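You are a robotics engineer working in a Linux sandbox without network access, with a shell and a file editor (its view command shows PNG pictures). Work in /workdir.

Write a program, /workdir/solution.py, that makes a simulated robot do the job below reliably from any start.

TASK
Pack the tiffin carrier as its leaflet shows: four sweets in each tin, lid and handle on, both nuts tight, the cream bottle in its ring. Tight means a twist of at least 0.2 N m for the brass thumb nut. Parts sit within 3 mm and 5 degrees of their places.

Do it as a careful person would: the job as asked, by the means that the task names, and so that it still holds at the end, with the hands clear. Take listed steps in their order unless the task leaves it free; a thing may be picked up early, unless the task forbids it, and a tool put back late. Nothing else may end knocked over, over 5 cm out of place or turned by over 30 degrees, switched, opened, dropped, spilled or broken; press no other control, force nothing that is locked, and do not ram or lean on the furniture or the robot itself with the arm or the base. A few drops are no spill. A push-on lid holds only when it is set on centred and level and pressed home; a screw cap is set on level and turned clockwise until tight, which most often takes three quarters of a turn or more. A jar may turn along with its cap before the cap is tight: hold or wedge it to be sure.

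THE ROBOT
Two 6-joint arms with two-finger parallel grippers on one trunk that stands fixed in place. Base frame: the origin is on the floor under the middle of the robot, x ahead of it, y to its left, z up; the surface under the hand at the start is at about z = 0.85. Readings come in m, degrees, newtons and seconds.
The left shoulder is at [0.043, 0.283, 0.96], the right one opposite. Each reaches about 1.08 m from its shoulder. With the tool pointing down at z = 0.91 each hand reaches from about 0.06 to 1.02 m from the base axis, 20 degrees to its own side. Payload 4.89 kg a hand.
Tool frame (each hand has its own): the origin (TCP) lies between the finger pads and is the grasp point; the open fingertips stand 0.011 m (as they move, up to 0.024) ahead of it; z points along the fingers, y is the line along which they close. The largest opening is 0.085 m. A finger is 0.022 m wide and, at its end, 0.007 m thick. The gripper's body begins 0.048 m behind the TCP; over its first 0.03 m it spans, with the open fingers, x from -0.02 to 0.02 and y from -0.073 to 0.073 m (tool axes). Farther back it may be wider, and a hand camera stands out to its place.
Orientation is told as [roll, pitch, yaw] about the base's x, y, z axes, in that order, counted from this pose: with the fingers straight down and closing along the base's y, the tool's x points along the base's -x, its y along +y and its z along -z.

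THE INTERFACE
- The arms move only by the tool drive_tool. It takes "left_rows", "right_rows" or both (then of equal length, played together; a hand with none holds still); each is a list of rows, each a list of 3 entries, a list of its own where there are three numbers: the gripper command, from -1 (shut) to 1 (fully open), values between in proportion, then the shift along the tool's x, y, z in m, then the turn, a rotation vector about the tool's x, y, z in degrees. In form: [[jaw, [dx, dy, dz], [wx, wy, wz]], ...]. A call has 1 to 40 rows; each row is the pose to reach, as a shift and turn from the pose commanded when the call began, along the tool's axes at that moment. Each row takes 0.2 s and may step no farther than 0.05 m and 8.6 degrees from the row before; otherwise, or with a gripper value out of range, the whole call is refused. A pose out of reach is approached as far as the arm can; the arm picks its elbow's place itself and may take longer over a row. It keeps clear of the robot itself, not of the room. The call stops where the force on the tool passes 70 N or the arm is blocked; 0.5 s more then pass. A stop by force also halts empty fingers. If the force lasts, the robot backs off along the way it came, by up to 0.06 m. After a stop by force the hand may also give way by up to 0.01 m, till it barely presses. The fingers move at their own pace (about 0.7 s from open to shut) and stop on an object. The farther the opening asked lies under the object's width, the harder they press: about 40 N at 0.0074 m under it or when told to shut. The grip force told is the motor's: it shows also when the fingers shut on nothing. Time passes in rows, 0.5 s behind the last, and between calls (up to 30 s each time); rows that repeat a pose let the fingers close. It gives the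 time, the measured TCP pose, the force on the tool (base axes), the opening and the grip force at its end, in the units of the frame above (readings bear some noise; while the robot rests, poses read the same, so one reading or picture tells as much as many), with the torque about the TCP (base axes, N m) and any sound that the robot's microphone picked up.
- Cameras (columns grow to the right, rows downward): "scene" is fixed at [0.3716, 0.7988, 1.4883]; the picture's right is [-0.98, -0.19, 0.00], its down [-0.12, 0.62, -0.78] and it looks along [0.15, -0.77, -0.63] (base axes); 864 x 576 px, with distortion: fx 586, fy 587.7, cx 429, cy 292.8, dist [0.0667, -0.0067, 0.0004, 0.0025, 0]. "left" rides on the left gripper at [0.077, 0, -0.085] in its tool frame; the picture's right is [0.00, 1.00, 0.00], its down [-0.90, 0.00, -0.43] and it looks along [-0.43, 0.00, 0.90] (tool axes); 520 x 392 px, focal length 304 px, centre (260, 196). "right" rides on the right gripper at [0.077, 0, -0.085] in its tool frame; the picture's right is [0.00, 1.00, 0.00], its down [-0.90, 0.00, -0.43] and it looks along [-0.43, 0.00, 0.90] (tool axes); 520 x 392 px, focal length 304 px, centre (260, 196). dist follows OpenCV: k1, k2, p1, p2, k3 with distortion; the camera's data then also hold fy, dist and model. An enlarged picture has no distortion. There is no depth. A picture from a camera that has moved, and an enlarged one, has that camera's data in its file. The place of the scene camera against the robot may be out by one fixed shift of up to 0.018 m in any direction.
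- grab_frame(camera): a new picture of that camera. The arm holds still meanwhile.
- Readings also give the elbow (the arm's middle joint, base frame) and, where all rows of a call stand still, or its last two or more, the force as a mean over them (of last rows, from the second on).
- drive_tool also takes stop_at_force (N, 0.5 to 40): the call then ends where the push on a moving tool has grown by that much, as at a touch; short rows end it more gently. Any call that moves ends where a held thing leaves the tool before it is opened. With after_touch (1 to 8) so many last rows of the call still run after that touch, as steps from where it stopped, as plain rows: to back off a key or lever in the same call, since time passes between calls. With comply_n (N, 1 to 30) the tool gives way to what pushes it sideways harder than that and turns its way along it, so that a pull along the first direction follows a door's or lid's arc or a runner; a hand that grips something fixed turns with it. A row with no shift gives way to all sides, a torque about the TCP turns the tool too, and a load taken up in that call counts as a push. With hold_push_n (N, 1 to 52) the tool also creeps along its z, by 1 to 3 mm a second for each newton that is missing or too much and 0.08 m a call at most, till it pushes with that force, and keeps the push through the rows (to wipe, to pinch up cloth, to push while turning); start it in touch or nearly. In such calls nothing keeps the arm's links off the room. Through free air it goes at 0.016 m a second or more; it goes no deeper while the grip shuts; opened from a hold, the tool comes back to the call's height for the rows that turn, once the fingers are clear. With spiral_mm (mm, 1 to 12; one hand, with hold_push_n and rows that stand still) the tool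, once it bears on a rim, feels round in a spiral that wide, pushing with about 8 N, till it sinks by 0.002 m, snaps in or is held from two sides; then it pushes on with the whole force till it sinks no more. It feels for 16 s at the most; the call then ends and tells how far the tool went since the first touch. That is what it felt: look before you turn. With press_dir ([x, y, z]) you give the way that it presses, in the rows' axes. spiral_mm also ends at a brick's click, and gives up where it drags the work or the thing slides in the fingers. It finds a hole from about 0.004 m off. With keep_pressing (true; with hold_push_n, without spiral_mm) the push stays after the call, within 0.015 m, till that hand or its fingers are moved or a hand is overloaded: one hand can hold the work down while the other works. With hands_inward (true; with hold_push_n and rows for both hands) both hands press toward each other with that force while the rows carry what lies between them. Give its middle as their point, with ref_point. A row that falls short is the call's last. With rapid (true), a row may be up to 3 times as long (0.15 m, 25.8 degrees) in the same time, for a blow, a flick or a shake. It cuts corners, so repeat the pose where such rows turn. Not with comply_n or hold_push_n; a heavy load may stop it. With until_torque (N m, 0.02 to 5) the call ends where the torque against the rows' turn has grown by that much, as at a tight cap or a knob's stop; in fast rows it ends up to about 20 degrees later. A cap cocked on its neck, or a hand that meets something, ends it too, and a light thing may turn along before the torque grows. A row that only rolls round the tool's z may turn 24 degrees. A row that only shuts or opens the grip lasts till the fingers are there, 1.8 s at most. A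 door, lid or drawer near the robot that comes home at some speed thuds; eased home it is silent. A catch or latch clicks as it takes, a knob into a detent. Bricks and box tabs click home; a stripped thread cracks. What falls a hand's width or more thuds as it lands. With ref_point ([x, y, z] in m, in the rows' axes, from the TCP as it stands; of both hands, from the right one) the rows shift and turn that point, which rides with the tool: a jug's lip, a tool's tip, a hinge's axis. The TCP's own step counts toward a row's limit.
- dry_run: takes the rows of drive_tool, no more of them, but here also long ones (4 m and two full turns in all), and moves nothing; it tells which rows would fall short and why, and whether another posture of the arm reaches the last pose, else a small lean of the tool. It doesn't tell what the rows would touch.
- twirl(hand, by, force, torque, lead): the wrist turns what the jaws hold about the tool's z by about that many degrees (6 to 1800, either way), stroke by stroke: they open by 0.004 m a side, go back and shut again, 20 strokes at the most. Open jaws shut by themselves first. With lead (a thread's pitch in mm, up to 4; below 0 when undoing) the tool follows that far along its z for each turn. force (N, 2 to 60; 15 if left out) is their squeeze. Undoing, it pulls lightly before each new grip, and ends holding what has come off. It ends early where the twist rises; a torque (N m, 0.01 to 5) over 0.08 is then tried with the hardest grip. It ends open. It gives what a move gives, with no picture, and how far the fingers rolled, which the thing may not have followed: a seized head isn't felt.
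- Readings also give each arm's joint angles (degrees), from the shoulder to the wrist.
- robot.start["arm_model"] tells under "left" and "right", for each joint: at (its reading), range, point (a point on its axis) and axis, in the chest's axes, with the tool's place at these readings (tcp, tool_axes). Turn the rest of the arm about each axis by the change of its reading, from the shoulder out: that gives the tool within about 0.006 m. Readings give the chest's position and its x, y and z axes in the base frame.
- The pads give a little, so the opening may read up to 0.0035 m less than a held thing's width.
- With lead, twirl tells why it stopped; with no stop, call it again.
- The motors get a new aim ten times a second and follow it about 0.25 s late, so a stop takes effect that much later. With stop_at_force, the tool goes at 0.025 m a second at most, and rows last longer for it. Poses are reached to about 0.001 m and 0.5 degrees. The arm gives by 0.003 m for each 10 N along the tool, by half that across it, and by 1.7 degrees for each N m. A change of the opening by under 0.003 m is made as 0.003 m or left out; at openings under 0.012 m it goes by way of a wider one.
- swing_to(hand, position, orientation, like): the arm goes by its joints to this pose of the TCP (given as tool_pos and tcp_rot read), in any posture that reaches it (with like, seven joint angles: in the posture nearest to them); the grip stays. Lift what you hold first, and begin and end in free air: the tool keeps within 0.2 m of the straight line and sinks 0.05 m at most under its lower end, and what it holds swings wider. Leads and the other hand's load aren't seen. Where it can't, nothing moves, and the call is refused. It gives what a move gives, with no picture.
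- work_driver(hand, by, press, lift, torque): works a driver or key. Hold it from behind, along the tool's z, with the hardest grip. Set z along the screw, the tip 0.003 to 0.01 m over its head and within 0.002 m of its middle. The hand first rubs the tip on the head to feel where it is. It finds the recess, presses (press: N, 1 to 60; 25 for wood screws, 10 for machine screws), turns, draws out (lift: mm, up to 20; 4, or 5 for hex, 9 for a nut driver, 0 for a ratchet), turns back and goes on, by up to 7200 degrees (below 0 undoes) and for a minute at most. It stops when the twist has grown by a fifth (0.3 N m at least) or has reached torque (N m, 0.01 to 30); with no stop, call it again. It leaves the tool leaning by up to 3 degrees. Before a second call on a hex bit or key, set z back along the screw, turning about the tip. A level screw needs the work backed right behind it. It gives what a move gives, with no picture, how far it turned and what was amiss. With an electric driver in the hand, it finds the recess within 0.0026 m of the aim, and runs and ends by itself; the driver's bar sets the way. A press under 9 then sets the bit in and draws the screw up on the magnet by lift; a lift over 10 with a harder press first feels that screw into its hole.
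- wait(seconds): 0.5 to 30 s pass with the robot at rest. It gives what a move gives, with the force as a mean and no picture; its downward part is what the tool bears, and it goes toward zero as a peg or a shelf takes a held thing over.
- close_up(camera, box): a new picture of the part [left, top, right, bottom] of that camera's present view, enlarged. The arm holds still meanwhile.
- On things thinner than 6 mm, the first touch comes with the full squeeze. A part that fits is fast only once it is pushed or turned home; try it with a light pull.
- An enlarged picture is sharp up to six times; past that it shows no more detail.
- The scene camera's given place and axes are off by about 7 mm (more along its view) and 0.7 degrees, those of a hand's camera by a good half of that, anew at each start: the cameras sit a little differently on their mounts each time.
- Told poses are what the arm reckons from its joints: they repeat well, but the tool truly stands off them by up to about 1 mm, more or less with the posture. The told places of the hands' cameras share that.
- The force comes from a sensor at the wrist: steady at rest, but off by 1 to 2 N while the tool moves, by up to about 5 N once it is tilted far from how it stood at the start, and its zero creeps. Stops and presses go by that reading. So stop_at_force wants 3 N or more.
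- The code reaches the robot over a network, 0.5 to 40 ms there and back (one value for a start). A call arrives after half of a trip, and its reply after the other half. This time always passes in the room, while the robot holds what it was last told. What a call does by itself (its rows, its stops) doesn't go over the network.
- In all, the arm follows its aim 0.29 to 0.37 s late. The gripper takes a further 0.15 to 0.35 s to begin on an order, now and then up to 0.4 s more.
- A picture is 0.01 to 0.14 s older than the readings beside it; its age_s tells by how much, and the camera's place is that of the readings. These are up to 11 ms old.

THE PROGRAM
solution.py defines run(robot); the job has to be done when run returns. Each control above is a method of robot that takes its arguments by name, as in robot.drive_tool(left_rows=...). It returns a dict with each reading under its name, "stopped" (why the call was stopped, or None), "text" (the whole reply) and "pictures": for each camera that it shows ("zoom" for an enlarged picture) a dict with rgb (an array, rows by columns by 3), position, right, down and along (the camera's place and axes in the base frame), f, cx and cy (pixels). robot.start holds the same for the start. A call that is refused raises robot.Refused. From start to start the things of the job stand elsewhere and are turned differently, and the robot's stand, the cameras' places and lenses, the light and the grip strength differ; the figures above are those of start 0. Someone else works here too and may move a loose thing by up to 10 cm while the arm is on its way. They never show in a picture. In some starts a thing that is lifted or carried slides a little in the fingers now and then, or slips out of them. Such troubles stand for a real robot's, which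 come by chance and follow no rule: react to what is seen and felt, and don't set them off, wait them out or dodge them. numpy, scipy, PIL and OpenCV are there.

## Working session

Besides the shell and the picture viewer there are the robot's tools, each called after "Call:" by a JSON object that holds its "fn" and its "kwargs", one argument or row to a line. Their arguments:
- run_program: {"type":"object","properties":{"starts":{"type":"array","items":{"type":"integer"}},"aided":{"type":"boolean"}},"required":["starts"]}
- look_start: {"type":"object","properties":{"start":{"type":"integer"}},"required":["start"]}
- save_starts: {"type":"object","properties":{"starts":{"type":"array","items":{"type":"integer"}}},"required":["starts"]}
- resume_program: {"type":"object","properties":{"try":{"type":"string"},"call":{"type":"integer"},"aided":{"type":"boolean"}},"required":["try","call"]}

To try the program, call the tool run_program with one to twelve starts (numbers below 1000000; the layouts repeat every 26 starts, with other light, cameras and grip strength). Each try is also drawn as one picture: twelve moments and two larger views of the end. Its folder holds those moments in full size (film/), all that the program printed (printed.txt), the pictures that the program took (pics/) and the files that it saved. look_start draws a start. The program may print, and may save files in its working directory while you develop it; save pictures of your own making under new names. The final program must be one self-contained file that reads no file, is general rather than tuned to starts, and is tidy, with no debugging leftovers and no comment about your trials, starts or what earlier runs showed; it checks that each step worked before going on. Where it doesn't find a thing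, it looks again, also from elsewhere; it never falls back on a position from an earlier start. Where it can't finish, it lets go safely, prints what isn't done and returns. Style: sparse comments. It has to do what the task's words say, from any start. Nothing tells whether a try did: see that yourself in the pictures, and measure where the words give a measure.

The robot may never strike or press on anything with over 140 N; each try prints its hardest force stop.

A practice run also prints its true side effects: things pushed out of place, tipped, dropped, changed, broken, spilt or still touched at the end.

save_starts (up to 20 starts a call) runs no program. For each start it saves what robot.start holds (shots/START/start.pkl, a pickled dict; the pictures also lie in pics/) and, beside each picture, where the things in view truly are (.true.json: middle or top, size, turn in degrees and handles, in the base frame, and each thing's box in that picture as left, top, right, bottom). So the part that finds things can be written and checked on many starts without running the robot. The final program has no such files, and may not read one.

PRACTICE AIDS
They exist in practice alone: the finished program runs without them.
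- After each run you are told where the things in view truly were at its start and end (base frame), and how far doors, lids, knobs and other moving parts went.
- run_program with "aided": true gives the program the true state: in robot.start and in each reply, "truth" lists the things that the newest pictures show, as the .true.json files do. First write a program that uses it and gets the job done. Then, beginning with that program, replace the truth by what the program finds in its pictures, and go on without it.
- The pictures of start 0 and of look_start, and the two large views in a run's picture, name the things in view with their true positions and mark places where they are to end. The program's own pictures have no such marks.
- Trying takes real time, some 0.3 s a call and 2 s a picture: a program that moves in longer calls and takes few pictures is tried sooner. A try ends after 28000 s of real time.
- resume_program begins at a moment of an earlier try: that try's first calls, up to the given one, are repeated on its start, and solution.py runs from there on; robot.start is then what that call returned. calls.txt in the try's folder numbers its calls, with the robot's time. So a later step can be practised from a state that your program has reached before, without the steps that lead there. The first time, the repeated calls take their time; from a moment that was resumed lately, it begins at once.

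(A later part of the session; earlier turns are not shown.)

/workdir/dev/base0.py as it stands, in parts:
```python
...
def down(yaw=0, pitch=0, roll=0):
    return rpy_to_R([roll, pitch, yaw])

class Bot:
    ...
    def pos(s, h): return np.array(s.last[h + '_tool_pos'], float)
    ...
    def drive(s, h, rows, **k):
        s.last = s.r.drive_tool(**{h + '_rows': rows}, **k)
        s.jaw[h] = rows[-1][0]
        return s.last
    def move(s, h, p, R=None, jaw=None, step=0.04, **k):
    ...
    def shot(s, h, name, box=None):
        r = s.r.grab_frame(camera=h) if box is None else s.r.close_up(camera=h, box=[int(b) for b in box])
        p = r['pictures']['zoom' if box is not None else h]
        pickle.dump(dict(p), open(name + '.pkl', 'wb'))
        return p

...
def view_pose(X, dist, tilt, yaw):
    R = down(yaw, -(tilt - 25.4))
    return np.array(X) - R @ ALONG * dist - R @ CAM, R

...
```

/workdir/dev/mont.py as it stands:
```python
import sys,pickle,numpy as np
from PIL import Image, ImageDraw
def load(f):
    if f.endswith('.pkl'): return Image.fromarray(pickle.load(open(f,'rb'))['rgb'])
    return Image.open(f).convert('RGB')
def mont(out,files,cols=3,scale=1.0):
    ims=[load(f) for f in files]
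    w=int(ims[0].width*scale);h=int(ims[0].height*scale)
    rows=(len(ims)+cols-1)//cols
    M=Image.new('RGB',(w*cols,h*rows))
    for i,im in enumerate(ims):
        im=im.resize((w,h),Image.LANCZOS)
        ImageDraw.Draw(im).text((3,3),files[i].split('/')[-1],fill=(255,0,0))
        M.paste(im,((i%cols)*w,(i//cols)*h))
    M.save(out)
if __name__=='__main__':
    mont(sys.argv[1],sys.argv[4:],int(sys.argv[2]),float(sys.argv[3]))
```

View /workdir/pics/a.png

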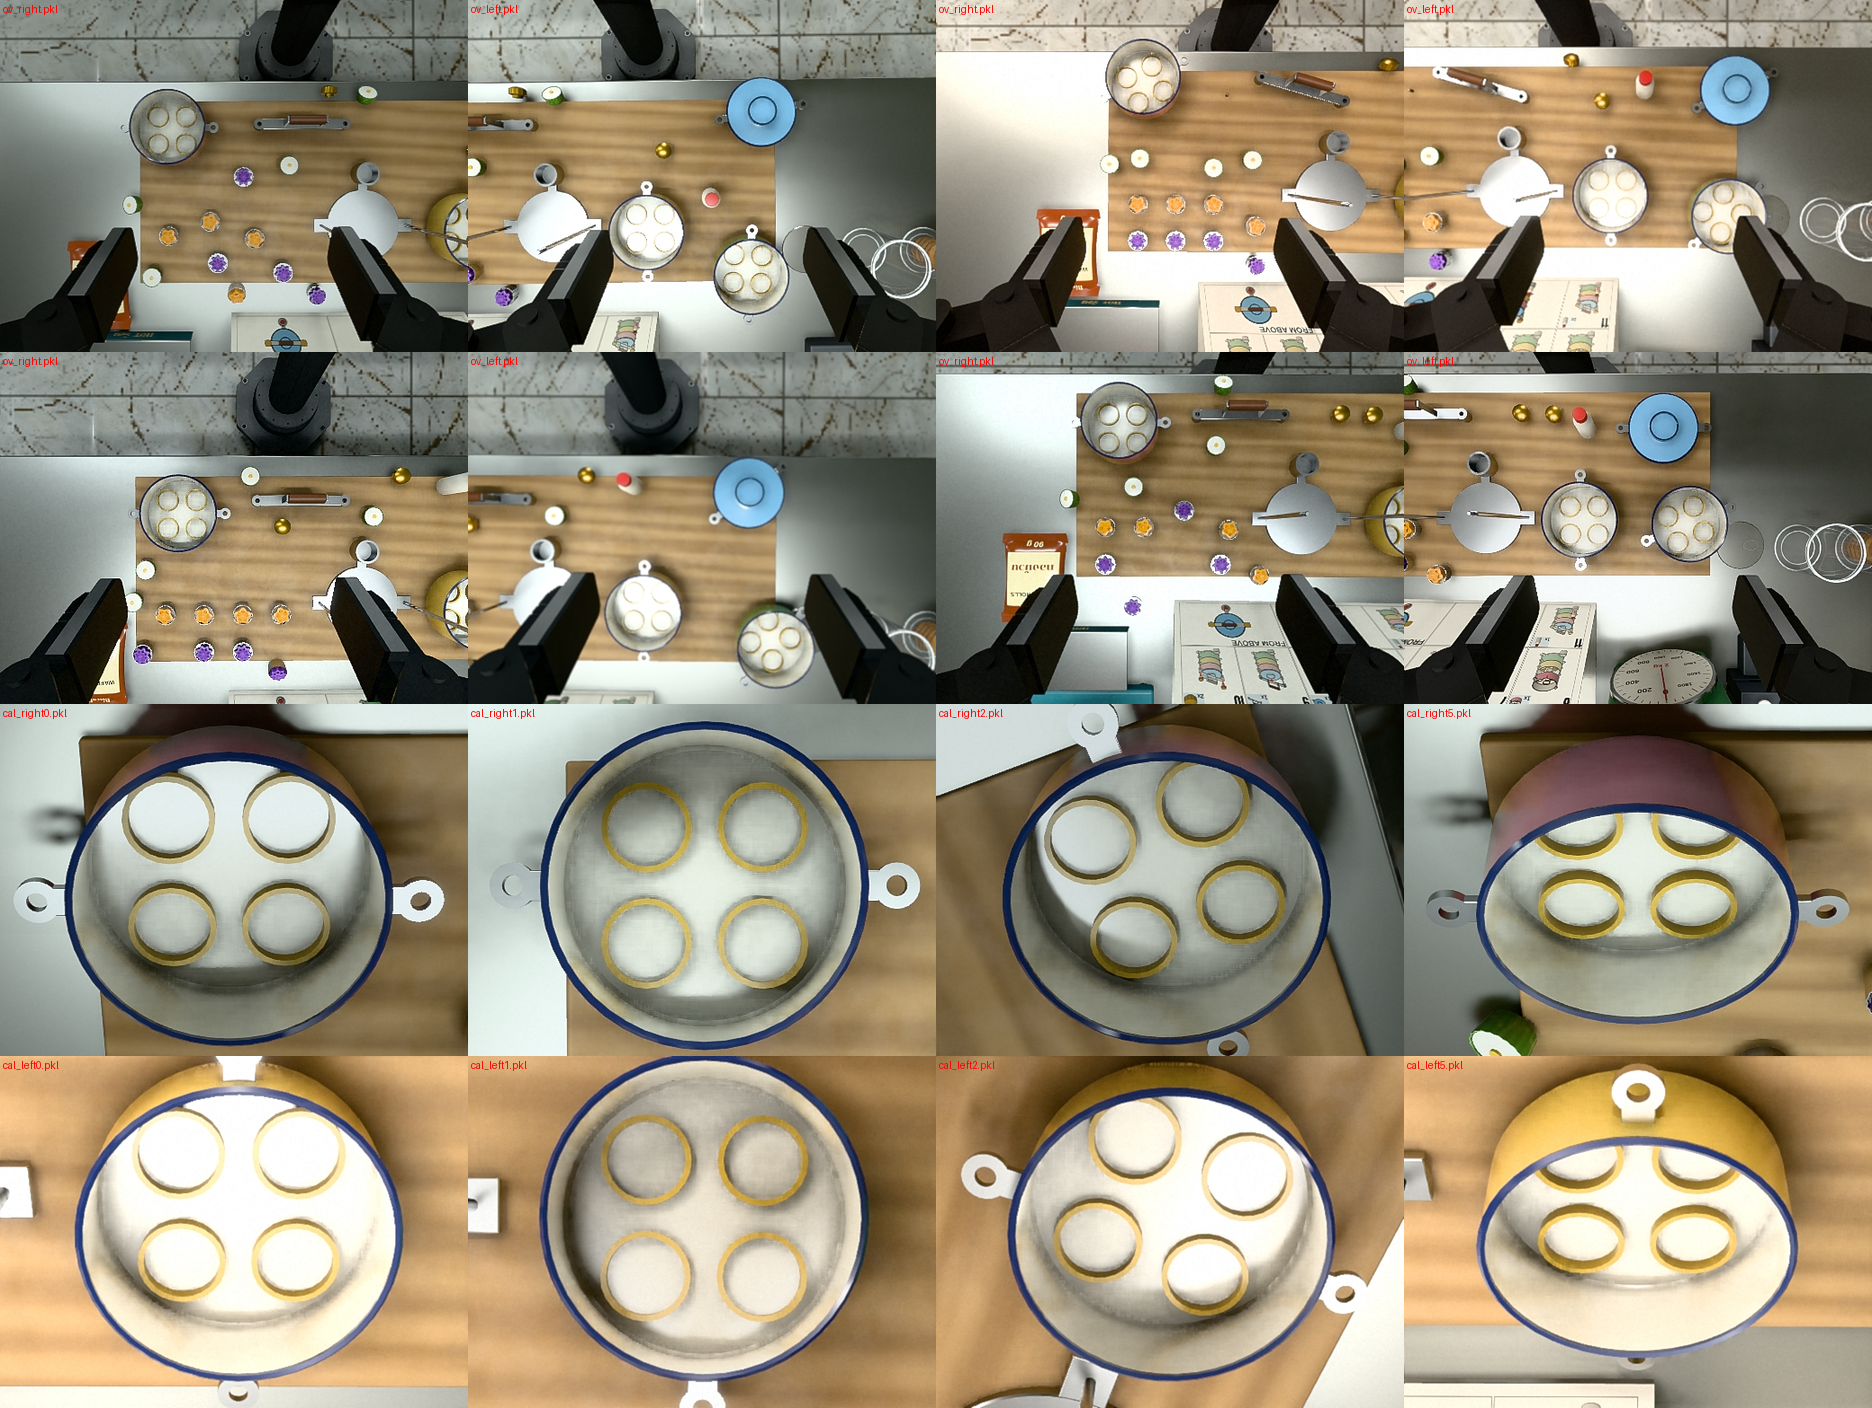

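```bash
cd /workdir/dev; cat > fit0.py <<'EOF'
import numpy as np, cv2, pickle
from scipy.spatial.transform import Rotation as Rot
from scipy.optimize import least_squares
from scipy.ndimage import gaussian_filter1d

class View:
    def __init__(s, pic, fix=np.zeros(6)):
        s.rgb = pic['rgb']; s.f = pic['f']; s.c = np.array([pic['cx'], pic['cy']])
        u, _, vt = np.linalg.svd(np.column_stack([pic['right'], pic['down'], pic['along']]))
        s.R0 = u @ vt; s.p0 = np.array(pic['position']); s.set(fix); s.cues = {}
    def set(s, fix):
        s.p = s.p0 + s.R0 @ fix[:3]; s.R = s.R0 @ Rot.from_rotvec(fix[3:]).as_matrix()
    def project(s, X):
        d = (X - s.p) @ s.R
        return s.c - 0.5 + s.f * d[..., :2] / d[..., 2:]
    def cue(s, name):
        if name not in s.cues:
            im = s.rgb.astype(np.float32); r, g, b = im[..., 0], im[..., 1], im[..., 2]; t = im.mean(2) + 20
            s.cues[name] = {'blue': lambda: (b - r) / t - np.log(t) * 0.5, 'gold': lambda: ((r + g) / 2 - b) / t,
                 'steel': lambda: (b - r) / t, 'dark': lambda: -np.log(t), 'any': lambda: im / 255}[name]()
        return s.cues[name]

def arc(c, r, z, n, eye, sign, cue, zlow=None, th=None):
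    th = (np.arange(n) + .5) * 2 * np.pi / n if th is None else th
    rad = np.column_stack([np.cos(th), np.sin(th), 0 * th])
    P = np.array([c[0], c[1], z]) + r * rad
    if zlow is not None:
        P[((eye - P) * rad).sum(1) * sign > 0, 2] = zlow
    return P, np.column_stack([-rad[:, 1], rad[:, 0], 0 * th]), sign * rad, cue

def find_edges(v, X, T, N, cue, reach):
    a = v.project(X); t = v.project(X + 1e-4 * T) - a; o = v.project(X + 1e-4 * N) - a
    t /= np.linalg.norm(t, axis=1)[:, None] + 1e-12
    n = np.column_stack([-t[:, 1], t[:, 0]]); n *= np.sign((n * o).sum(1))[:, None]
    k = np.arange(-reach - 3, reach + 4)
    g = a[:, None, None] + k[None, :, None, None] * n[:, None, None] + np.array([-1.5, 0, 1.5])[None, None, :, None] * t[:, None, None]
    g = g.reshape(len(a), -1, 2).astype(np.float32)
    prof = cv2.remap(v.cue(cue), g[..., 0], g[..., 1], cv2.INTER_LINEAR, borderMode=cv2.BORDER_REPLICATE)
    prof = prof.reshape(len(a), len(k), 3, -1).mean(2)
    d = -gaussian_filter1d(prof, 1.0, axis=1, order=1, mode='nearest')
    d = np.linalg.norm(d, axis=2) if cue == 'any' else d[..., 0]
    i = np.argmax((d * np.exp(-0.5 * (k / (1.2 * reach)) ** 2))[:, 3:-3], 1) + 3
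    j = np.arange(len(a)); l, m, r = d[j, i - 1], d[j, i], d[j, i + 1]
    off = k[i] + np.clip(0.5 * (l - r) / np.minimum(l - 2 * m + r, -1e-9), -1, 1)
    h, w = v.rgb.shape[:2]
    ok = (m > 0.012) & (m >= 0.9 * np.maximum(l, r)) & (a[:, 0] > 3) & (a[:, 0] < w - 4) & (a[:, 1] > 3) & (a[:, 1] < h - 4)
    return a + off[:, None] * n, n, ok, m

def genfit(views, model, x0, setcam, reaches=(24, 12, 6, 3, 3), draw=None):
    """model(x, view) -> list of (X,T,N,cue,visible) in base frame"""
    x = np.array(x0, float)
    for reach in reaches:
        setcam(x); obs = []
        for v in views:
            o = []
            for X, T, N, cue, vis in model(x, v):
                q, n, ok, m = find_edges(v, X, T, N, cue, reach); o.append((q, n, ok & vis))
            obs.append([np.concatenate(z) for z in zip(*o)])
        def res(x):
            setcam(x); out = []
            for v, (q, n, ok) in zip(views, obs):
                X = np.concatenate([m[0] for m in model(x, v)])
                out.append(((v.project(X) - q) * n).sum(1)[ok])
            return np.concatenate(out)
        s = least_squares(res, x, loss='cauchy', f_scale=max(reach / 6, 0.5), x_scale=1e-3, diff_step=None, max_nfev=15)
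        x = s.x
    r = res(x)
    if draw:
        ims = []
        for v in views:
            im = cv2.resize(v.rgb, None, fx=2, fy=2, interpolation=cv2.INTER_CUBIC)
            for X, T, N, cue, vis in model(x, v):
                for u in v.project(X[vis]): cv2.circle(im, tuple(np.round((u * 2 + .5) * 16).astype(int)), 16, (255, 0, 0), -1, cv2.LINE_AA, 4)
            ims.append(im)
        while len(ims) % 2: ims.append(0 * ims[0])
        cv2.imwrite(draw, np.vstack([np.hstack(ims[i:i + 2]) for i in range(0, len(ims), 2)])[..., ::-1])
    return x, r
EOF
cat > geo_tin.py <<'EOF'
from fit0 import *
import json,sys
np.set_printoptions(precision=2,suppress=True,linewidth=200)
for s,h in [(0,'right'),(0,'left'),(22,'right'),(22,'left'),(23,'right'),(23,'left'),(8,'right'),(8,'left')]:
    tr=[t for t in json.load(open(f'../shots/{s}/pics/000_scene.true.json'))['things'] if t['name'].startswith('pink' if h=='right' else 'yellow')][0]
    views=[View(pickle.load(open(f'../runs/005_start{s}/cal_{h}{k}.pkl','rb'))) for k in range(7)]
    def mk(free):
      def model(x,v):
        R=Rot.from_rotvec([0,0,x[3]]).as_matrix(); p=x[:3]
        g=G0.copy(); g[free]=x[10:]
        ri,ro,zl,d,gi,go,zt,zb,L,lr,hr,lz=g
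        eye=(v.p-p)@R
        parts=[arc((0,0),ro,0.048,96,eye,1,'blue',zl),arc((0,0),ri,0.048,96,eye,-1,'blue',zl)]
        if len(free):
          for a in (-1,1):
            for b in (-1,1):
                parts+=[arc((a*d,b*d),go,zt,32,eye,1,'gold',zb),arc((a*d,b*d),gi,zt,32,eye,-1,'gold',zb)]
            parts+=[arc((a*L,0),lr,lz,24,eye,1,'any',th=np.linspace(-2,2,24)+(a<0)*np.pi),arc((a*L,0),hr,lz,16,eye,-1,'any')]
        out=[]
        for P,T,N,cue in parts:
            vis=np.ones(len(P),bool)
            Q=P+(eye-P)*((0.048-P[:,2])/(eye[2]-P[:,2]))[:,None]
            if cue=='gold': vis=np.hypot(Q[:,0],Q[:,1])<0.057
            if cue=='any': vis=np.hypot(Q[:,0],Q[:,1])>0.063
            out.append((P@R.T+p,T@R.T,N@R.T,cue,vis))
        return out
      return model
    G0=np.array([0.059,0.062,0.047,0.0245,0.016,0.0185,0.007,0.003,0.075,0.009,0.004,0.042])
    def setcam(x):
        for v in views: v.set(x[4:10])
    x0=np.r_[tr['centre'][:2],0.858,np.radians(tr['yaw']),np.zeros(6)]
    x,r=genfit(views,mk([]),x0,setcam,(24,12,6)); x[3]=x0[3]
    free=list(range(12))
    x,r=genfit(views,mk(free),np.r_[x,G0],setcam,(8,5,3,3),draw='../pics/a.png' if (s,h)==(0,'right') else None)
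    print(s,h,'dp',(x[:3]-x0[:3])*1e3,'dyaw %.2f'%np.degrees(x[3]-x0[3]),'cam',x[4:7]*1e3,np.degrees(x[7:10]),'med %.2f'%np.median(abs(r)))
    print('   ',x[10:]*1e3)
EOF
time python3 geo_tin.py
```

```text
0 right dp [-0.45  0.06 -1.39] dyaw -0.10 cam [ 0.42 -1.71 -2.34] [0.19 0.09 0.16] med 0.25
    [59.78 62.7  48.04 24.66 16.7  18.89 15.07  9.62 75.37  9.09  4.05 39.48]
0 left dp [-1.55  0.28 -1.78] dyaw -0.05 cam [-1.91 -2.85  1.48] [-0.01 -0.06  0.74] med 0.20
    [59.   61.96 48.22 24.34 16.45 18.66 15.48 10.25 74.37  8.96  3.99 39.64]
22 right dp [-0.18 -0.05 -1.09] dyaw -0.00 cam [-4.09  2.69 -3.54] [ 0.17 -0.19 -0.  ] med 0.27
    [59.65 62.6  48.37 24.61 16.62 18.89 15.22 10.01 75.23  9.11  4.02 39.68]
22 left dp [-0.12 -0.26 -1.5 ] dyaw 0.07 cam [-0.2   2.61 -0.24] [-0.4   0.06 -0.23] med 0.40
    [59.3  62.15 48.18 24.44 16.53 18.73 15.37 10.23 74.73  9.01  3.98 39.69]
23 right dp [-0.34 -0.67 -1.05] dyaw -0.18 cam [ 0.81  0.25 10.96] [-0.22  0.49  0.51] med 0.27
    [58.67 61.72 48.22 24.25 16.37 18.61 15.6  10.19 74.12  8.93  4.02 39.69]
23 left dp [ 1.54 -1.45 -0.98] dyaw -0.06 cam [0.07 3.88 6.94] [ 0.04 -0.34 -0.17] med 0.31
    [59.7  62.39 48.14 24.59 16.67 18.79 14.97  9.98 75.13  9.12  3.99 39.51]
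8 right dp [ 0.68  0.43 -1.  ] dyaw 0.00 cam [-3.97  2.23  3.36] [ 0.33  0.35 -0.06] med 0.25
    [59.55 62.53 48.28 24.58 16.63 18.83 15.14  9.82 75.16  9.07  4.03 39.5 ]
8 left dp [-0.03  0.82 -1.11] dyaw 0.43 cam [0.3  1.01 0.95] [-0.01  0.08 -0.38] med 0.23
    [59.43 62.54 48.34 24.55 16.58 18.85 15.12  9.68 75.1   9.04  4.06 39.57]
real	0m29.626s
user	0m51.924s
sys	0m0.207s
```

View /workdir/pics/a.png

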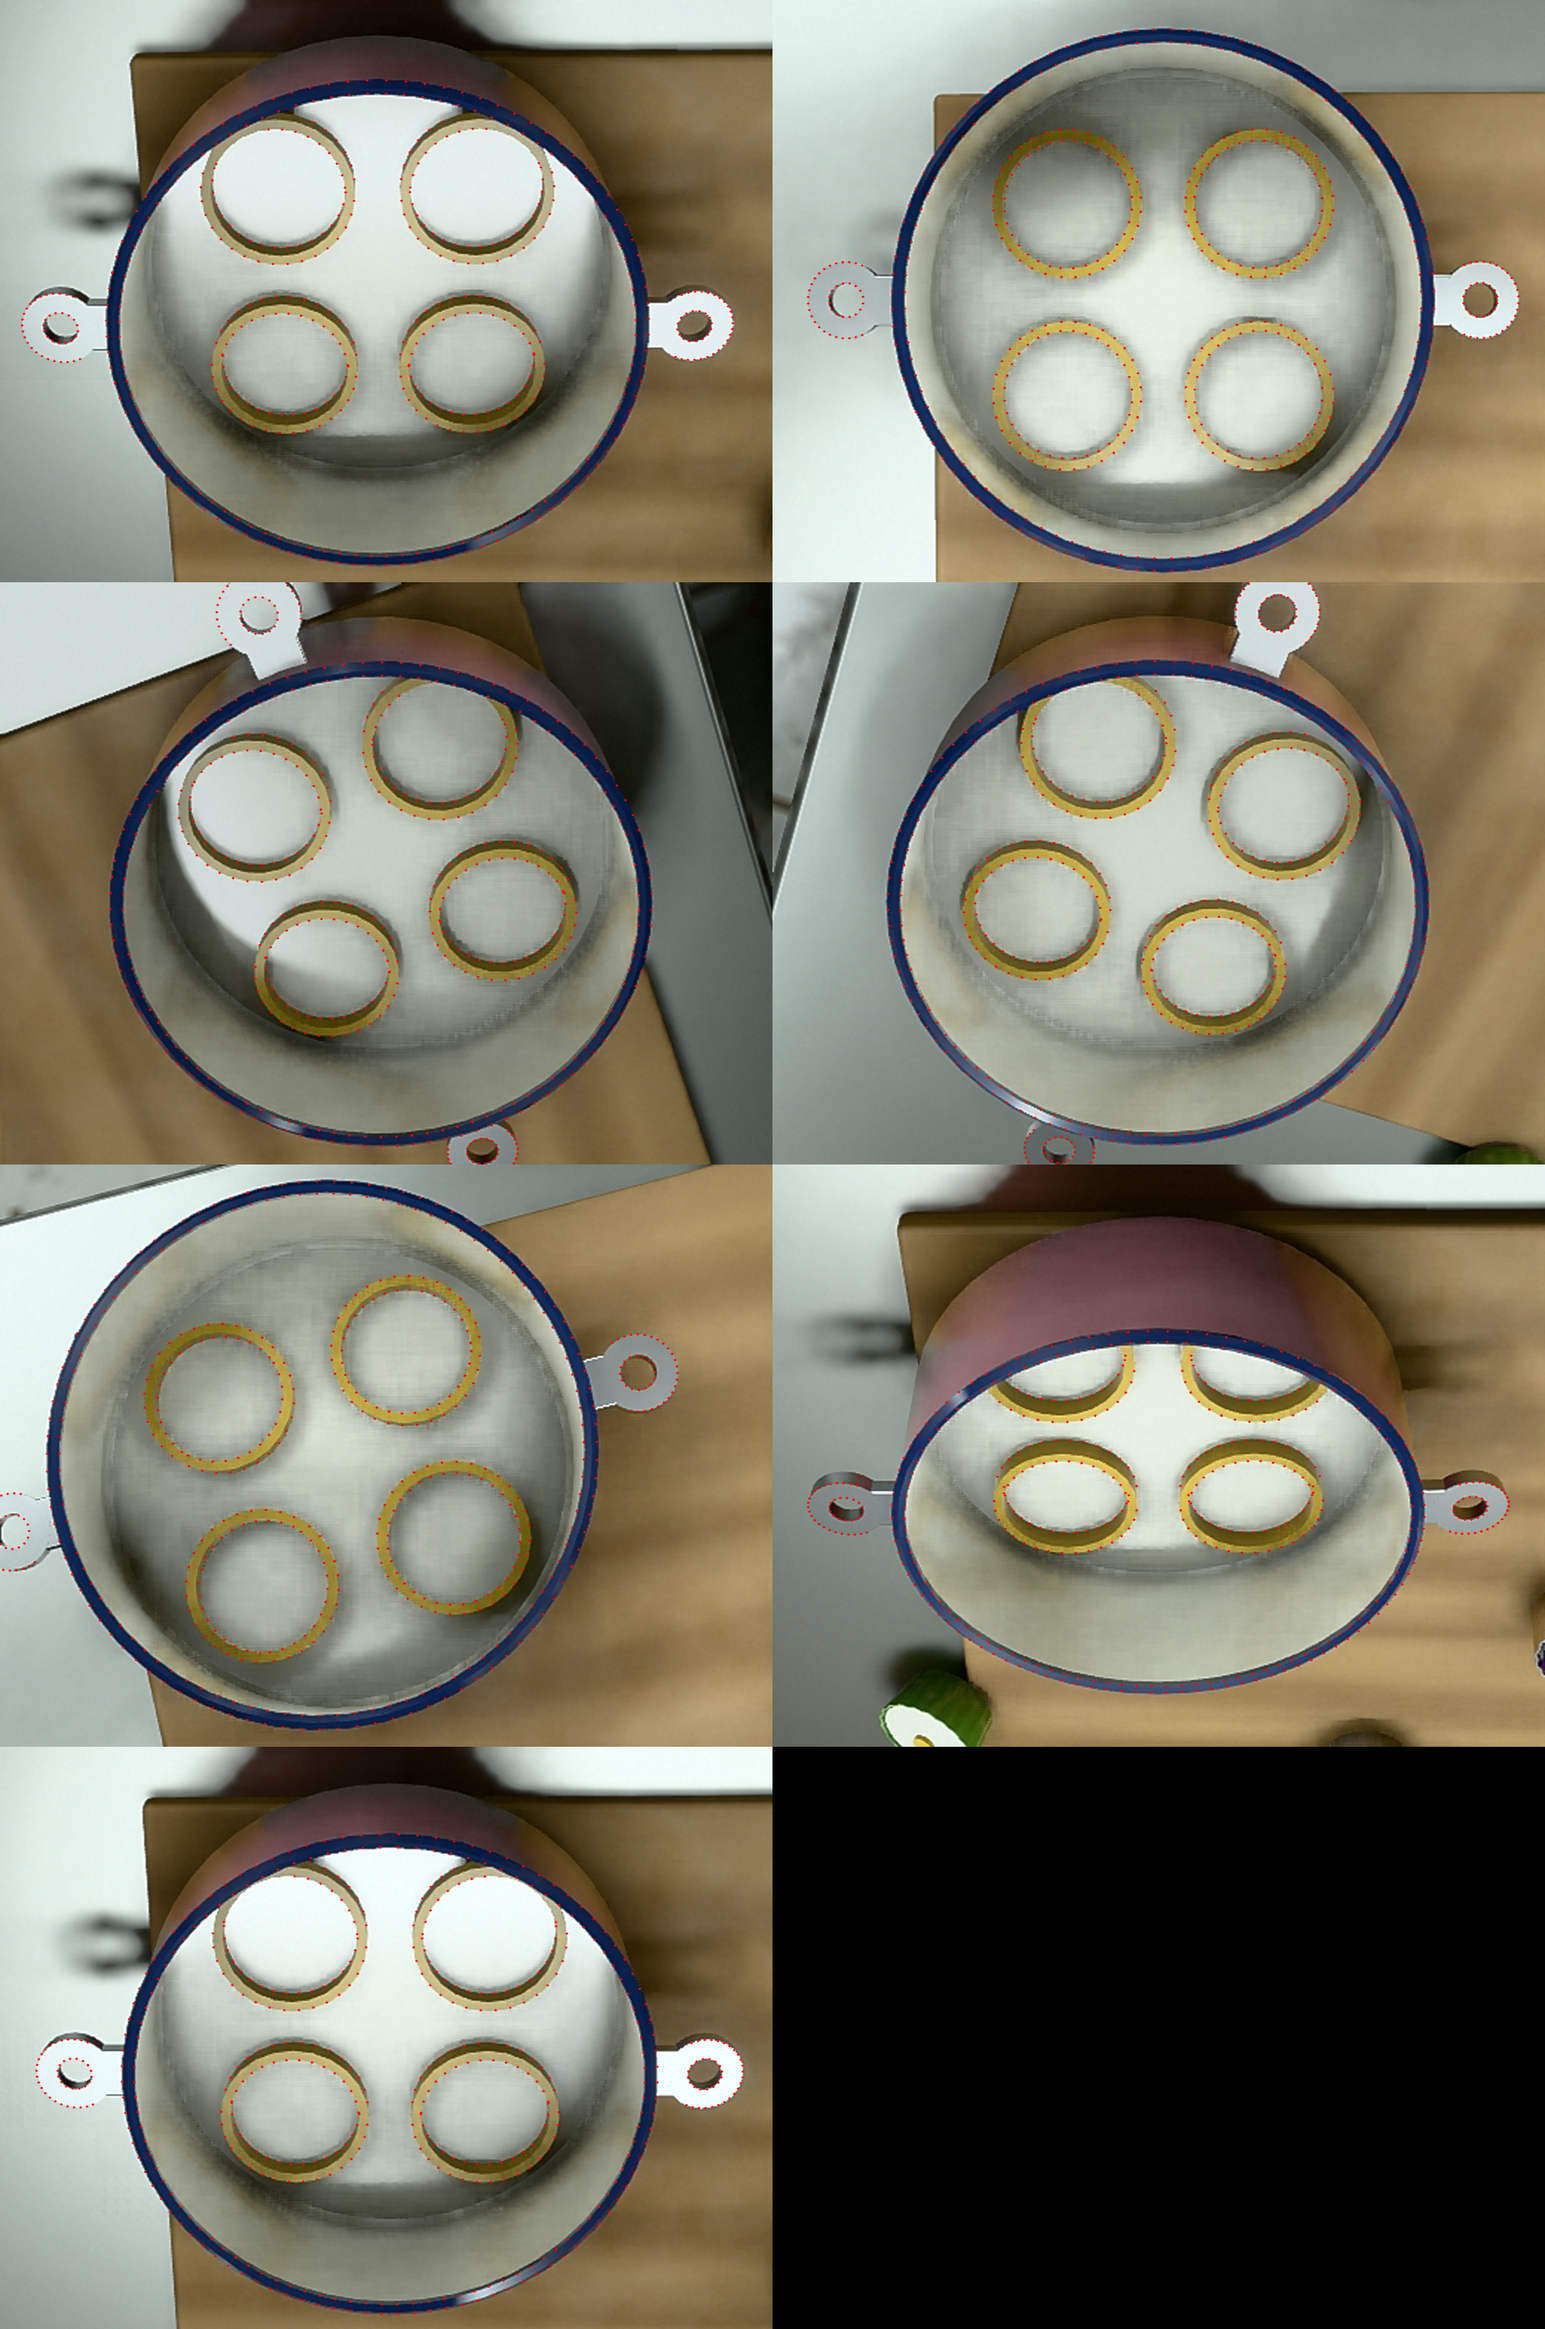

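```bash
cd /workdir/dev; cat > geo2.py <<'EOF'
from fit0 import *
import json,sys
np.set_printoptions(precision=2,suppress=True,linewidth=200)
def tin_model(x,v):
    R=Rot.from_rotvec([0,0,x[3]]).as_matrix(); p=x[:3]
    eye=(v.p-p)@R; d=0.0245
    parts=[arc((0,0),0.0624,0.047,96,eye,1,'blue'),arc((0,0),0.0595,0.047,96,eye,-1,'blue')]
    for a in (-1,1):
        for b in (-1,1):
            parts+=[arc((a*d,b*d),0.0188,0.014,32,eye,1,'gold',0.009),arc((a*d,b*d),0.0166,0.014,32,eye,-1,'gold',0.009)]
    out=[]
    for P,T,N,cue in parts:
        vis=np.ones(len(P),bool)
        Q=P+(eye-P)*((0.048-P[:,2])/(eye[2]-P[:,2]))[:,None]
        if cue=='gold': vis=np.hypot(Q[:,0],Q[:,1])<0.057
        out.append((P@R.T+p,T@R.T,N@R.T,cue,vis))
    return out
FIX={}
for s,h in [(0,'right'),(0,'left'),(22,'right'),(22,'left'),(23,'right'),(23,'left'),(8,'right'),(8,'left')]:
  for ks in ([0,1,2,3,4,5,6],[0,2,3],[1,2,3,5]):
    tr=[t for t in json.load(open(f'../shots/{s}/pics/000_scene.true.json'))['things'] if t['name'].startswith('pink' if h=='right' else 'yellow')][0]
    views=[View(pickle.load(open(f'../runs/005_start{s}/cal_{h}{k}.pkl','rb'))) for k in ks]
    def setcam(x):
        for v in views: v.set(x[4:10])
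    x0=np.r_[tr['centre'][:2],0.858,np.radians(tr['yaw']),np.zeros(6)]
    x,r=genfit(views,lambda x,v:tin_model(x,v)[:2],x0,setcam,(24,12,6)); x[3]=x0[3]
    x,r=genfit(views,tin_model,x,setcam,(8,4,3))
    print(s,h,len(ks),'dp',(x[:3]-x0[:3])*1e3,'dyaw %.2f'%np.degrees(x[3]-x0[3]),'cam',x[4:7]*1e3,np.degrees(x[7:10]),'med %.2f'%np.median(abs(r)))
    if len(ks)==7: FIX[s,h]=x[4:10]
pickle.dump(FIX,open('fix.pkl','wb'))
EOF
export OMP_NUM_THREADS=1 OPENBLAS_NUM_THREADS=1; time python3 geo2.py
```

```text
0 right 7 dp [-0.46  0.06 -0.48] dyaw -0.07 cam [ 0.31 -1.74 -0.66] [0.18 0.11 0.1 ] med 0.28
0 right 3 dp [-0.38 -0.06 39.03] dyaw -5.31 cam [ 12.89  15.67 -36.19] [ 0.17 -2.06  4.88] med 0.22
0 right 4 dp [-0.51 -0.   -0.68] dyaw -0.24 cam [ 0.5  -1.84 -0.38] [0.18 0.08 0.28] med 0.25
0 left 7 dp [-1.56  0.32 -0.43] dyaw -0.15 cam [-2.1  -2.98 -1.1 ] [-0.03 -0.03  0.82] med 0.25
0 left 3 dp [ -1.66   0.31 -24.36] dyaw 2.53 cam [ -8.54 -12.64  20.37] [ 0.01  1.06 -1.59] med 0.19
0 left 4 dp [-1.56  0.28 -0.52] dyaw -0.17 cam [-2.03 -2.9  -1.06] [-0.02 -0.04  0.84] med 0.20
22 right 7 dp [-0.19 -0.04  0.05] dyaw 0.01 cam [-4.16  2.68 -2.49] [ 0.17 -0.18 -0.04] med 0.32
22 right 3 dp [ -0.2   -0.03 -16.83] dyaw 2.69 cam [-10.37  -4.57  12.9 ] [ 0.11  0.91 -2.47] med 0.18
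22 right 4 dp [-0.19 -0.06  0.32] dyaw 0.83 cam [-6.67  2.38 -2.57] [ 0.08  0.26 -0.77] med 0.27
22 left 7 dp [-0.13 -0.26 -0.27] dyaw -0.13 cam [-0.23  2.63 -1.45] [-0.4   0.06 -0.05] med 0.43
22 left 3 dp [-0.17 -0.46 90.91] dyaw 5.82 cam [-14.28  41.46 -83.83] [-0.45  2.57 -5.43] med 0.17
22 left 4 dp [-0.11 -0.25 -0.47] dyaw 0.73 cam [-3.21  2.74 -1.22] [-0.36  0.58 -0.79] med 0.31
23 right 7 dp [-0.34 -0.69  0.4 ] dyaw -0.27 cam [0.93 0.11 6.99] [-0.25  0.48  0.6 ] med 0.40
23 right 3 dp [-0.05 -0.54 43.2 ] dyaw -22.67 cam [ 53.41  28.04 -27.27] [-0.41 -9.23 20.78] med 0.35
23 right 4 dp [-0.28 -0.69  0.5 ] dyaw -0.60 cam [ 2.52 -0.75  6.94] [-0.42  0.2   0.89] med 0.34
23 left 7 dp [ 1.56 -1.46 -0.02] dyaw -0.20 cam [0.05 3.79 7.53] [ 0.03 -0.34 -0.02] med 0.39
23 left 3 dp [ 1.71 -1.08 24.34] dyaw 12.27 cam [-28.51  16.29 -12.84] [ -0.15   4.93 -11.3 ] med 0.35
23 left 4 dp [ 1.52 -1.41 -0.09] dyaw 0.07 cam [-0.84  3.91  7.71] [ 0.06 -0.18 -0.29] med 0.45
8 right 7 dp [0.67 0.42 0.07] dyaw 0.05 cam [-3.98  2.15  3.97] [ 0.32  0.35 -0.11] med 0.27
8 right 3 dp [   0.71    0.9  -120.84] dyaw 13.03 cam [-33.78 -45.49 115.5 ] [  0.22   5.73 -11.9 ] med 0.22
8 right 4 dp [0.69 0.46 0.33] dyaw 0.31 cam [-4.8   0.95  4.  ] [ 0.09  0.49 -0.34] med 0.26
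8 left 7 dp [-0.03  0.86 -0.04] dyaw 0.34 cam [0.31 0.81 1.31] [-0.04  0.07 -0.32] med 0.32
8 left 3 dp [ -0.08   0.92 -35.73] dyaw -0.05 cam [  1.9  -15.47  33.81] [-0.24 -0.21  0.04] med 0.25
8 left 4 dp [-0.05  0.82 -0.22] dyaw 0.55 cam [-0.34  0.32  1.5 ] [-0.12  0.19 -0.5 ] med 0.29
real	0m28.222s
user	0m28.066s
sys	0m0.077s
```

```bash
cd /workdir/dev; cat > geo3.py <<'EOF'
from fit0 import *
np.set_printoptions(precision=1,suppress=True,linewidth=200)
FIX=pickle.load(open('fix.pkl','rb'))
def V(n,h,run='004'): return View(pickle.load(open(f'../runs/{run}_start0/{n}.pkl','rb')),FIX[0,h])
def ray(v,uv):
    d=v.R@np.r_[(np.array(uv)+.5-v.c)/v.f,1]; return d/np.linalg.norm(d)
def onz(v,uv,z): d=ray(v,uv); return v.p+d*(z-v.p[2])/d[2]
def onx(v,uv,x): d=ray(v,uv); return v.p+d*(x-v.p[0])/d[0]
def tri(*a):
    A=np.zeros((3,3));b=np.zeros(3)
    for v,uv in a:
        d=ray(v,uv);M=np.eye(3)-np.outer(d,d);A+=M;b+=M@v.p
    return np.linalg.solve(A,b)
P=lambda n,x: print(n,(x-[0,0,.858])*1e3)
if __name__=='__main__':
    ha,hb,hc=V('ha','right'),V('hb','right'),V('hc','right')
    P('hole L',tri((ha,(46,170)),(hb,(123,207)),(hc,(54,198))));P('hole R',tri((ha,(472,170)),(hc,(468,196))))
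    a=tri((ha,(46,170)),(hb,(123,207)),(hc,(54,198)))
    for n,uv in dict(bossL=(43,204),bossR=(204,204),holeL=(88,207),holeR=(157,207)).items(): P(n,onx(hb,uv,a[0]))
    for n,uv in dict(gripBot=(260,240),gripTop=(260,287),gl=(168,264),gr=(351,264),upl=(160,280),upr=(358,280)).items(): P(n,onx(ha,uv,a[0]))
    for n,uv in dict(g1=(260,173),g2=(260,222),l=(155,197),r=(367,197)).items(): P(n,onz(hc,uv,0.858+.055))
    for n,uv in dict(b1=(110,174),b2=(110,222)).items(): P(n,onz(hc,uv,a[2]))
    n1a,n1b,n1c=V('n1a','left'),V('n1b','left'),V('n1c','left')
    c=tri((n1a,(278,247)),(n1b,(280,231)),(n1c,(275,228)));P('nut top band c',c)
    for n,uv in dict(bl=(136,155),br=(420,155),tl=(136,247),tr=(421,244),nl=(195,100),nr=(357,100),top=(278,302)).items(): P(n,onx(n1a,uv,c[0]))
    fz,fa,ro,rg=V('framez','right','003'),V('framea','right'),V('roda','right'),V('ring','right')
    a=tri((fz,(131,230)),(fa,(135,87)));b=tri((fz,(387,229)),(fa,(384,86)));P('rod foot',a);P('rod foot',b)
    for n,uv in dict(tip=(246,357),thr=(246,218),l=(215,100),r=(273,100),tl=(223,350),tr=(268,350)).items(): P(n,onx(ro,uv,a[0]))
    c=tri((fz,(258,85)),(rg,(259,293)));P('ring top',c)
    for n,uv in dict(l=(108,290),r=(411,290),il=(135,293),ir=(384,293)).items(): P(n,onz(rg,uv,c[2]))
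    for n,uv in dict(dl=(151,222),dr=(365,222),dfar=(258,317),t1=(110,211),t2=(114,245),t3=(407,210),t4=(404,243),n1=(245,125),n2=(272,125)).items(): P(n,onz(fz,uv,a[2]))
    la,lb=V('lida','left'),V('lidb','left')
    a=tri((la,(58,132)),(lb,(63,237)));b=tri((la,(488,93)),(lb,(465,162)));P('lid hole',a);P('lid hole',b)
    c=tri((la,(265,140)),(lb,(264,199)));P('knob',c)
    for n,uv in dict(l=(194,199),r=(334,199),il=(201,199)).items(): P(n,onz(lb,uv,c[2]))
    c=tri((la,(82,97)),(lb,(97,199)));P('lid edge',c)
    bo,nu=V('bot','left'),V('nut','left','003')
    c=tri((bo,(269,357)),(nu,(357,298)));P('cap top',c)
    for n,uv in dict(l=(222,355),r=(315,355),cb=(222,312),shl=(203,265),shr=(332,262),bl=(203,75),br=(327,75)).items(): P(n,onx(bo,uv,c[0]))
    for nm,x in (('flower',.578),('gold',.656)):
        v=V(nm,'right')
        pts=dict(flower=dict(rl=(107,245),rr=(397,245),bl=(127,115),br=(374,115),tl=(138,297),tr=(367,297),top=(252,298)),gold=dict(rl=(126,255),rr=(415,255),bl=(147,125),br=(395,125),tl=(157,295),tr=(392,300),top=(270,310)))[nm]
        for n,uv in pts.items(): P(nm+n,onx(v,uv,x))
EOF
python3 geo3.py
```

```text
hole L [ 484.4 -204.9   16.3]
hole R [484.1 -55.   16.1]
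bossL [ 484.4 -214.3   15.6]
bossR [ 484.4 -195.5   15.7]
holeL [ 484.4 -209.    16. ]
holeR [ 484.4 -201.    16. ]
gripBot [ 484.4 -129.5   41.9]
gripTop [ 484.4 -129.4   58.2]
gl [ 484.4 -160.3   50.5]
gr [484.4 -98.9  50.2]
upl [ 484.4 -162.7   56. ]
upr [484.4 -96.8  55.7]
g1 [ 476.7 -130.1   55. ]
g2 [ 491.9 -130.1   55. ]
l [ 484.  -162.7   55. ]
r [484.2 -96.8  55. ]
b1 [ 475.7 -184.5   16.3]
b2 [ 493.1 -184.6   16.3]
nut top band c [531.1 180.3  14. ]
bl [531.1 166.6   4.6]
br [531.1 194.2   5. ]
tl [531.1 166.6  13.9]
tr [531.1 194.1  14. ]
nl [531.1 172.3  -0.9]
nr [531.1 188.2  -0.7]
top [531.1 180.2  19.5]
rod foot [665.8 -95.2   5.3]
rod foot [665.2  55.6   5.2]
tip [665.8 -94.9 174.3]
thr [665.8 -94.8 160.2]
l [665.8 -98.  147.9]
r [665.8 -92.  148. ]
tl [665.8 -97.2 173.6]
tr [665.8 -92.7 173.6]
ring top [572.2 -20.1  25.2]
l [571.3 -40.1  25.2]
r [571.5  -0.2  25.2]
il [572.1 -36.6  25.2]
ir [572.3  -3.7  25.2]
dl [660.4 -82.9   5.3]
dr [660.4  42.9   5.3]
dfar [728.1 -20.    5.3]
t1 [ 653.2 -106.3    5.3]
t2 [ 675.9 -106.1    5.3]
t3 [652.5  66.8   5.3]
t4 [674.5  67.1   5.3]
n1 [600.4 -27.2   5.3]
n2 [600.4 -12.4   5.3]
lid hole [477.1 279.2   6.5]
lid hole [451.7 427.9   9.1]
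knob [464.1 354.   18.6]
l [463.6 329.   18.6]
r [464.5 378.8  18.6]
il [463.7 331.5  18.6]
lid edge [463.1 290.6   0.8]
cap top [612.6 262.   71.3]
l [612.6 252.   70.9]
r [612.6 272.7  71.2]
cb [612.6 252.   61.1]
shl [612.6 247.7  50. ]
shr [612.6 277.2  49.8]
bl [612.6 247.5   1.8]
br [612.6 277.7   2.3]
flowerrl [ 578.  -249.7   17.6]
flowerrr [ 578.  -216.    17.6]
flowerbl [ 578.  -247.8    0.7]
flowerbr [ 578.  -218.3    0.6]
flowertl [ 578.  -246.    24.2]
flowertr [ 578.  -219.6   24.1]
flowertop [ 578.  -232.9   24.3]
goldrl [ 656.  -307.6   17.4]
goldrr [ 656.  -273.9   17.5]
goldbl [ 656.  -305.6   -0.5]
goldbr [ 656.  -275.7   -0.4]
goldtl [ 656.  -303.9   22.7]
goldtr [ 656.  -276.8   23.4]
goldtop [ 656.  -290.8   24.7]
```

```bash
cd /workdir; df -h . | tail -1; free -g | head -2; cat dev/base0.py > solution.py; cat >> solution.py <<'EOF'

def run(robot):
    b = Bot(robot)
    b.move('right', [0.45, -0.15, 1.15], down(90))
    p, R = view_pose([0.45, -0.15, 1.22], 0.42, 85, -90)
    b.move('left', p, R); b.last = robot.wait(seconds=0.5)
    for yaw, w in [(90, 85), (90, 55), (90, 36), (90, 10), (0, 36), (180, 36)][:5]:
        b.move('right', [0.45, -0.15, 1.15], down(yaw), jaw=w / 42.5 - 1); b.last = robot.wait(seconds=1)
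        print(w, b.last['right_grip_width'])
        q = b.shot('left', f'g{yaw}_{w}', [160, 121, 360, 271])
        pickle.dump(dict(b.last), open(f'st{yaw}_{w}.pkl', 'wb'))
    b.shot('left', 'gfull')
    b.move('left', [0.5, 0.35, 1.15], down(0))
    T = np.array([0.53, -0.03, 0.93])
    b.move('right', T + [0, 0, .2], down(0))
    for k in range(3):
        r = b.move('right', T, down(0)); print('go', r['time'], (b.pos('right') - T).round(4) * 1e3, r['right_tcp_rot'])
    for d in ([.0003, 0, 0], [.0003, 0, 0], [0, .0005, 0], [0, -.0005, 0], [0, 0, .001]):
        a = b.pos('right'); r = b.move('right', a + d); print('step', d, ((b.pos('right') - a) * 1e3).round(1))
    for w in (85, 60, 45, 36, 20, 5):
        b.move('right', [0.53, -0.03, 0.895], down(0), jaw=w / 42.5 - 1); b.last = robot.wait(seconds=0.5)
        r = b.move('right', [0.53, -0.03, 0.86], step=0.002, stop_at_force=3)
        print(w, r['right_grip_width'], r['right_tool_pos'], r['right_force'], r['stopped'], r['time'])
    print(r['text'].split('\n')[0:3], r['text'][-300:])
    b.move('right', T + [0, 0, .2], down(0))
EOF
```

```text
/dev/vda        252G  1.7G   80G   3% /
               total        used        free      shared  buff/cache   available
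Mem:               3           0           3           0           0           3
```

Call:
{"fn": "run_program", "kwargs": {
  "starts": [0]
}}

```text
start 0: the program ran to its end; ended at 72 s after 48 calls; force stops 0; side effects: none; picture: runs/006_start0/film.png
truly, at the start (base frame, m): tiffin frame middle [0.641, -0.02, 0.945], turned -90.0 degrees; green tiffin tin middle [0.745, 0.326, 0.882], turned -3.0 degrees; coconut pudding middle [0.753, -0.393, 0.868], turned 162.0 degrees; coconut pudding middle [0.627, -0.43, 0.864], turned 136.0 degrees; coconut pudding middle [0.558, -0.153, 0.868], turned 10.0 degrees; coconut pudding middle [0.433, -0.014, 0.865], turned -98.0 degrees; yellow tiffin tin middle [0.67, 0.155, 0.882], turned 0.0 degrees; golden yolk sweet middle [0.681, -0.363, 0.871], turned 90.0 degrees; golden yolk sweet middle [0.656, -0.291, 0.871], turned -108.0 degrees; golden yolk sweet middle [0.784, -0.245, 0.867], turned -84.0 degrees; golden yolk sweet middle [0.686, -0.214, 0.871], turned 31.0 degrees; pink tiffin tin middle [0.495, -0.359, 0.882], turned 90.0 degrees; flower dumpling middle [0.578, -0.233, 0.871], turned -159.0 degrees; flower dumpling middle [0.728, -0.278, 0.871], turned 89.0 degrees; flower dumpling middle [0.788, -0.104, 0.863], turned -104.0 degrees; flower dumpling middle [0.745, -0.165, 0.871], turned 141.0 degrees
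truly, at the end (base frame, m): tiffin frame middle [0.641, -0.02, 0.945], turned -90.0 degrees; green tiffin tin middle [0.745, 0.326, 0.882], turned -3.0 degrees; coconut pudding middle [0.753, -0.393, 0.868], turned 162.0 degrees; coconut pudding middle [0.627, -0.43, 0.864], turned 136.0 degrees; coconut pudding middle [0.558, -0.153, 0.868], turned 10.0 degrees; coconut pudding middle [0.433, -0.014, 0.865], turned -98.0 degrees; yellow tiffin tin middle [0.67, 0.155, 0.882], turned 0.0 degrees; golden yolk sweet middle [0.681, -0.363, 0.871], turned 90.0 degrees; golden yolk sweet middle [0.656, -0.291, 0.871], turned -108.0 degrees; golden yolk sweet middle [0.784, -0.245, 0.867], turned -84.0 degrees; golden yolk sweet middle [0.686, -0.214, 0.871], turned 31.0 degrees; pink tiffin tin middle [0.495, -0.359, 0.882], turned 90.0 degrees; flower dumpling middle [0.578, -0.233, 0.871], turned -159.0 degrees; flower dumpling middle [0.728, -0.278, 0.871], turned 89.0 degrees; flower dumpling middle [0.788, -0.104, 0.863], turned -104.0 degrees; flower dumpling middle [0.745, -0.165, 0.871], turned 141.0 degrees
85 0.0851
55 0.0551
36 0.036
10 0.0099
36 0.036
go 31.3 [0.7 0.6 0.5] [-0.1, -0.1, 0.0]
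go 32.2 [-0.1 -0.5  0.5] [-0.1, -0.3, 0.0]
go 33.1 [-0.2  0.4 -0.5] [0.3, 0.3, 0.0]
step [0.0003, 0, 0] [-0.1  0.   0.1]
step [0.0003, 0, 0] [1.3 0.  0.1]
step [0, 0.0005, 0] [-0.1  0.   0.1]
step [0, -0.0005, 0] [0. 0. 0.]
step [0, 0, 0.001] [0.  0.1 0.9]
85 0.0851 [0.5297, -0.0301, 0.8686] [-0.2, -0.5, 1.1] stopped in row 16 (right hand): the force on the tool changed by as much as was asked; the commanded pose now lies on the row's line, as far along as the tool got 44.0
60 0.0604 [0.5304, -0.0298, 0.8769] [0.4, 0.0, 0.5] stopped in row 12 (right hand): the force on the tool changed by as much as was asked; the commanded pose now lies on the row's line, as far along as the tool got 49.6
45 0.0452 [0.5302, -0.0297, 0.8795] [0.0, -0.3, 1.0] stopped in row 10 (right hand): the force on the tool changed by as much as was asked; the commanded pose now lies on the row's line, as far along as the tool got 54.8
36 0.0363 [0.5302, -0.03, 0.8807] [0.3, 0.2, 0.7] stopped in row 10 (right hand): the force on the tool changed by as much as was asked; the commanded pose now lies on the row's line, as far along as the tool got 60.0
20 0.0205 [0.5299, -0.0298, 0.8818] [-0.2, -0.1, 1.1] stopped in row 9 (right hand): the force on the tool changed by as much as was asked; the commanded pose now lies on the row's line, as far along as the tool got 64.9
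5 0.005 [0.5298, -0.0301, 0.882] [0.3, -0.4, 1.1] stopped in row 9 (right hand): the force on the tool changed by as much as was asked; the commanded pose now lies on the row's line, as far along as the tool got 69.9
['time: 69.9', 'left_tool_pos: [0.5009, 0.35, 1.1509]', 'left_tcp_rot: [0.1, -0.2, -0.1]'] ut the tool's z of: [140.0, -200.0]
chest position: [0.0001, 0.0002, 0.96]
chest axes: [[1.0, 0.0, 0.0], [0.0, 1.0, 0.0], [0.0, 0.0, 1.0]]
stopped in row 9 (right hand): the force on the tool changed by as much as was asked; the commanded pose now lies on the row's line, as far along as the tool got
```

```bash
cd /workdir; cat dev/base0.py > solution.py; cat >> solution.py <<'EOF'

def run(robot):
    b = Bot(robot); h = 'right'
    C = [b.pos(h), b.R(h)]
    def meas():
        p = robot.close_up(camera=h, box=[200, 150, 300, 225])['pictures']['zoom']
        Rc = np.column_stack([p['right'], p['down'], p['along']])
        M = np.array([[0, -0.90317, -0.42928], [1, 0, 0], [0, -0.42928, 0.90317]])
        return Rot.from_matrix(Rc @ M.T).as_matrix()
    C[1] = meas()
    def go(p, R, hold=0, step=0.04, **k):
        d = C[1].T @ (np.array(p) - C[0]); w = Rot.from_matrix(C[1].T @ R).as_rotvec(degrees=True)
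        n = int(max(np.linalg.norm(d) / step, np.linalg.norm(w) / 8)) + 1
        b.drive(h, [[1.0, (d * min(i, n) / n).tolist(), (w * min(i, n) / n).tolist()] for i in range(1, n + 1 + hold)], **k)
        C[0] = np.array(p); C[1] = R
    def rep(t):
        print(t, ((b.pos(h) - T) * 1e3).round(1), Rot.from_matrix(meas() @ R.T).as_rotvec(degrees=True).round(2))
    T = np.array([0.6, -0.1, 1.12]); R = down(90)
    go(T, R, 2); rep('arrive')
    for i in range(3):
        go(T + [0, 0, .01], R); go(T, R, 2); rep('down10')
    for d in ([.01, 0, 0], [-.01, 0, 0], [0, .01, 0], [0, -.01, 0], [.002, 0, 0], [-.002, 0, 0]):
        go(T + d, R); go(T, R, 2); rep('from %s' % d)
    for i in range(1, 9):
        go(T + [i * .0003, 0, 0], R, 2); rep('x %.1f' % (i * .3))
    go(T, R, 2); rep('back')
    for i in range(1, 7):
        go(T, down(90 + i * .15), 2); rep('yaw %.2f' % (i * .15))
    go(T, R, 2); rep('back')
    for i in range(1, 6):
        go(T - [0, 0, i * .003], R, 2, step=0.001); rep('z -%d' % (i * 3))
    go(T, R, 15); rep('long hold')
    b.last = robot.wait(seconds=3); rep('wait')
EOF
cd runs/006_start0;  python3 ../../dev/mont.py ../../pics/a.png 3 1 g90_85.pkl g90_55.pkl g90_36.pkl g90_10.pkl g0_36.pkl gfull.pkl
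```

```text
(no output)
```

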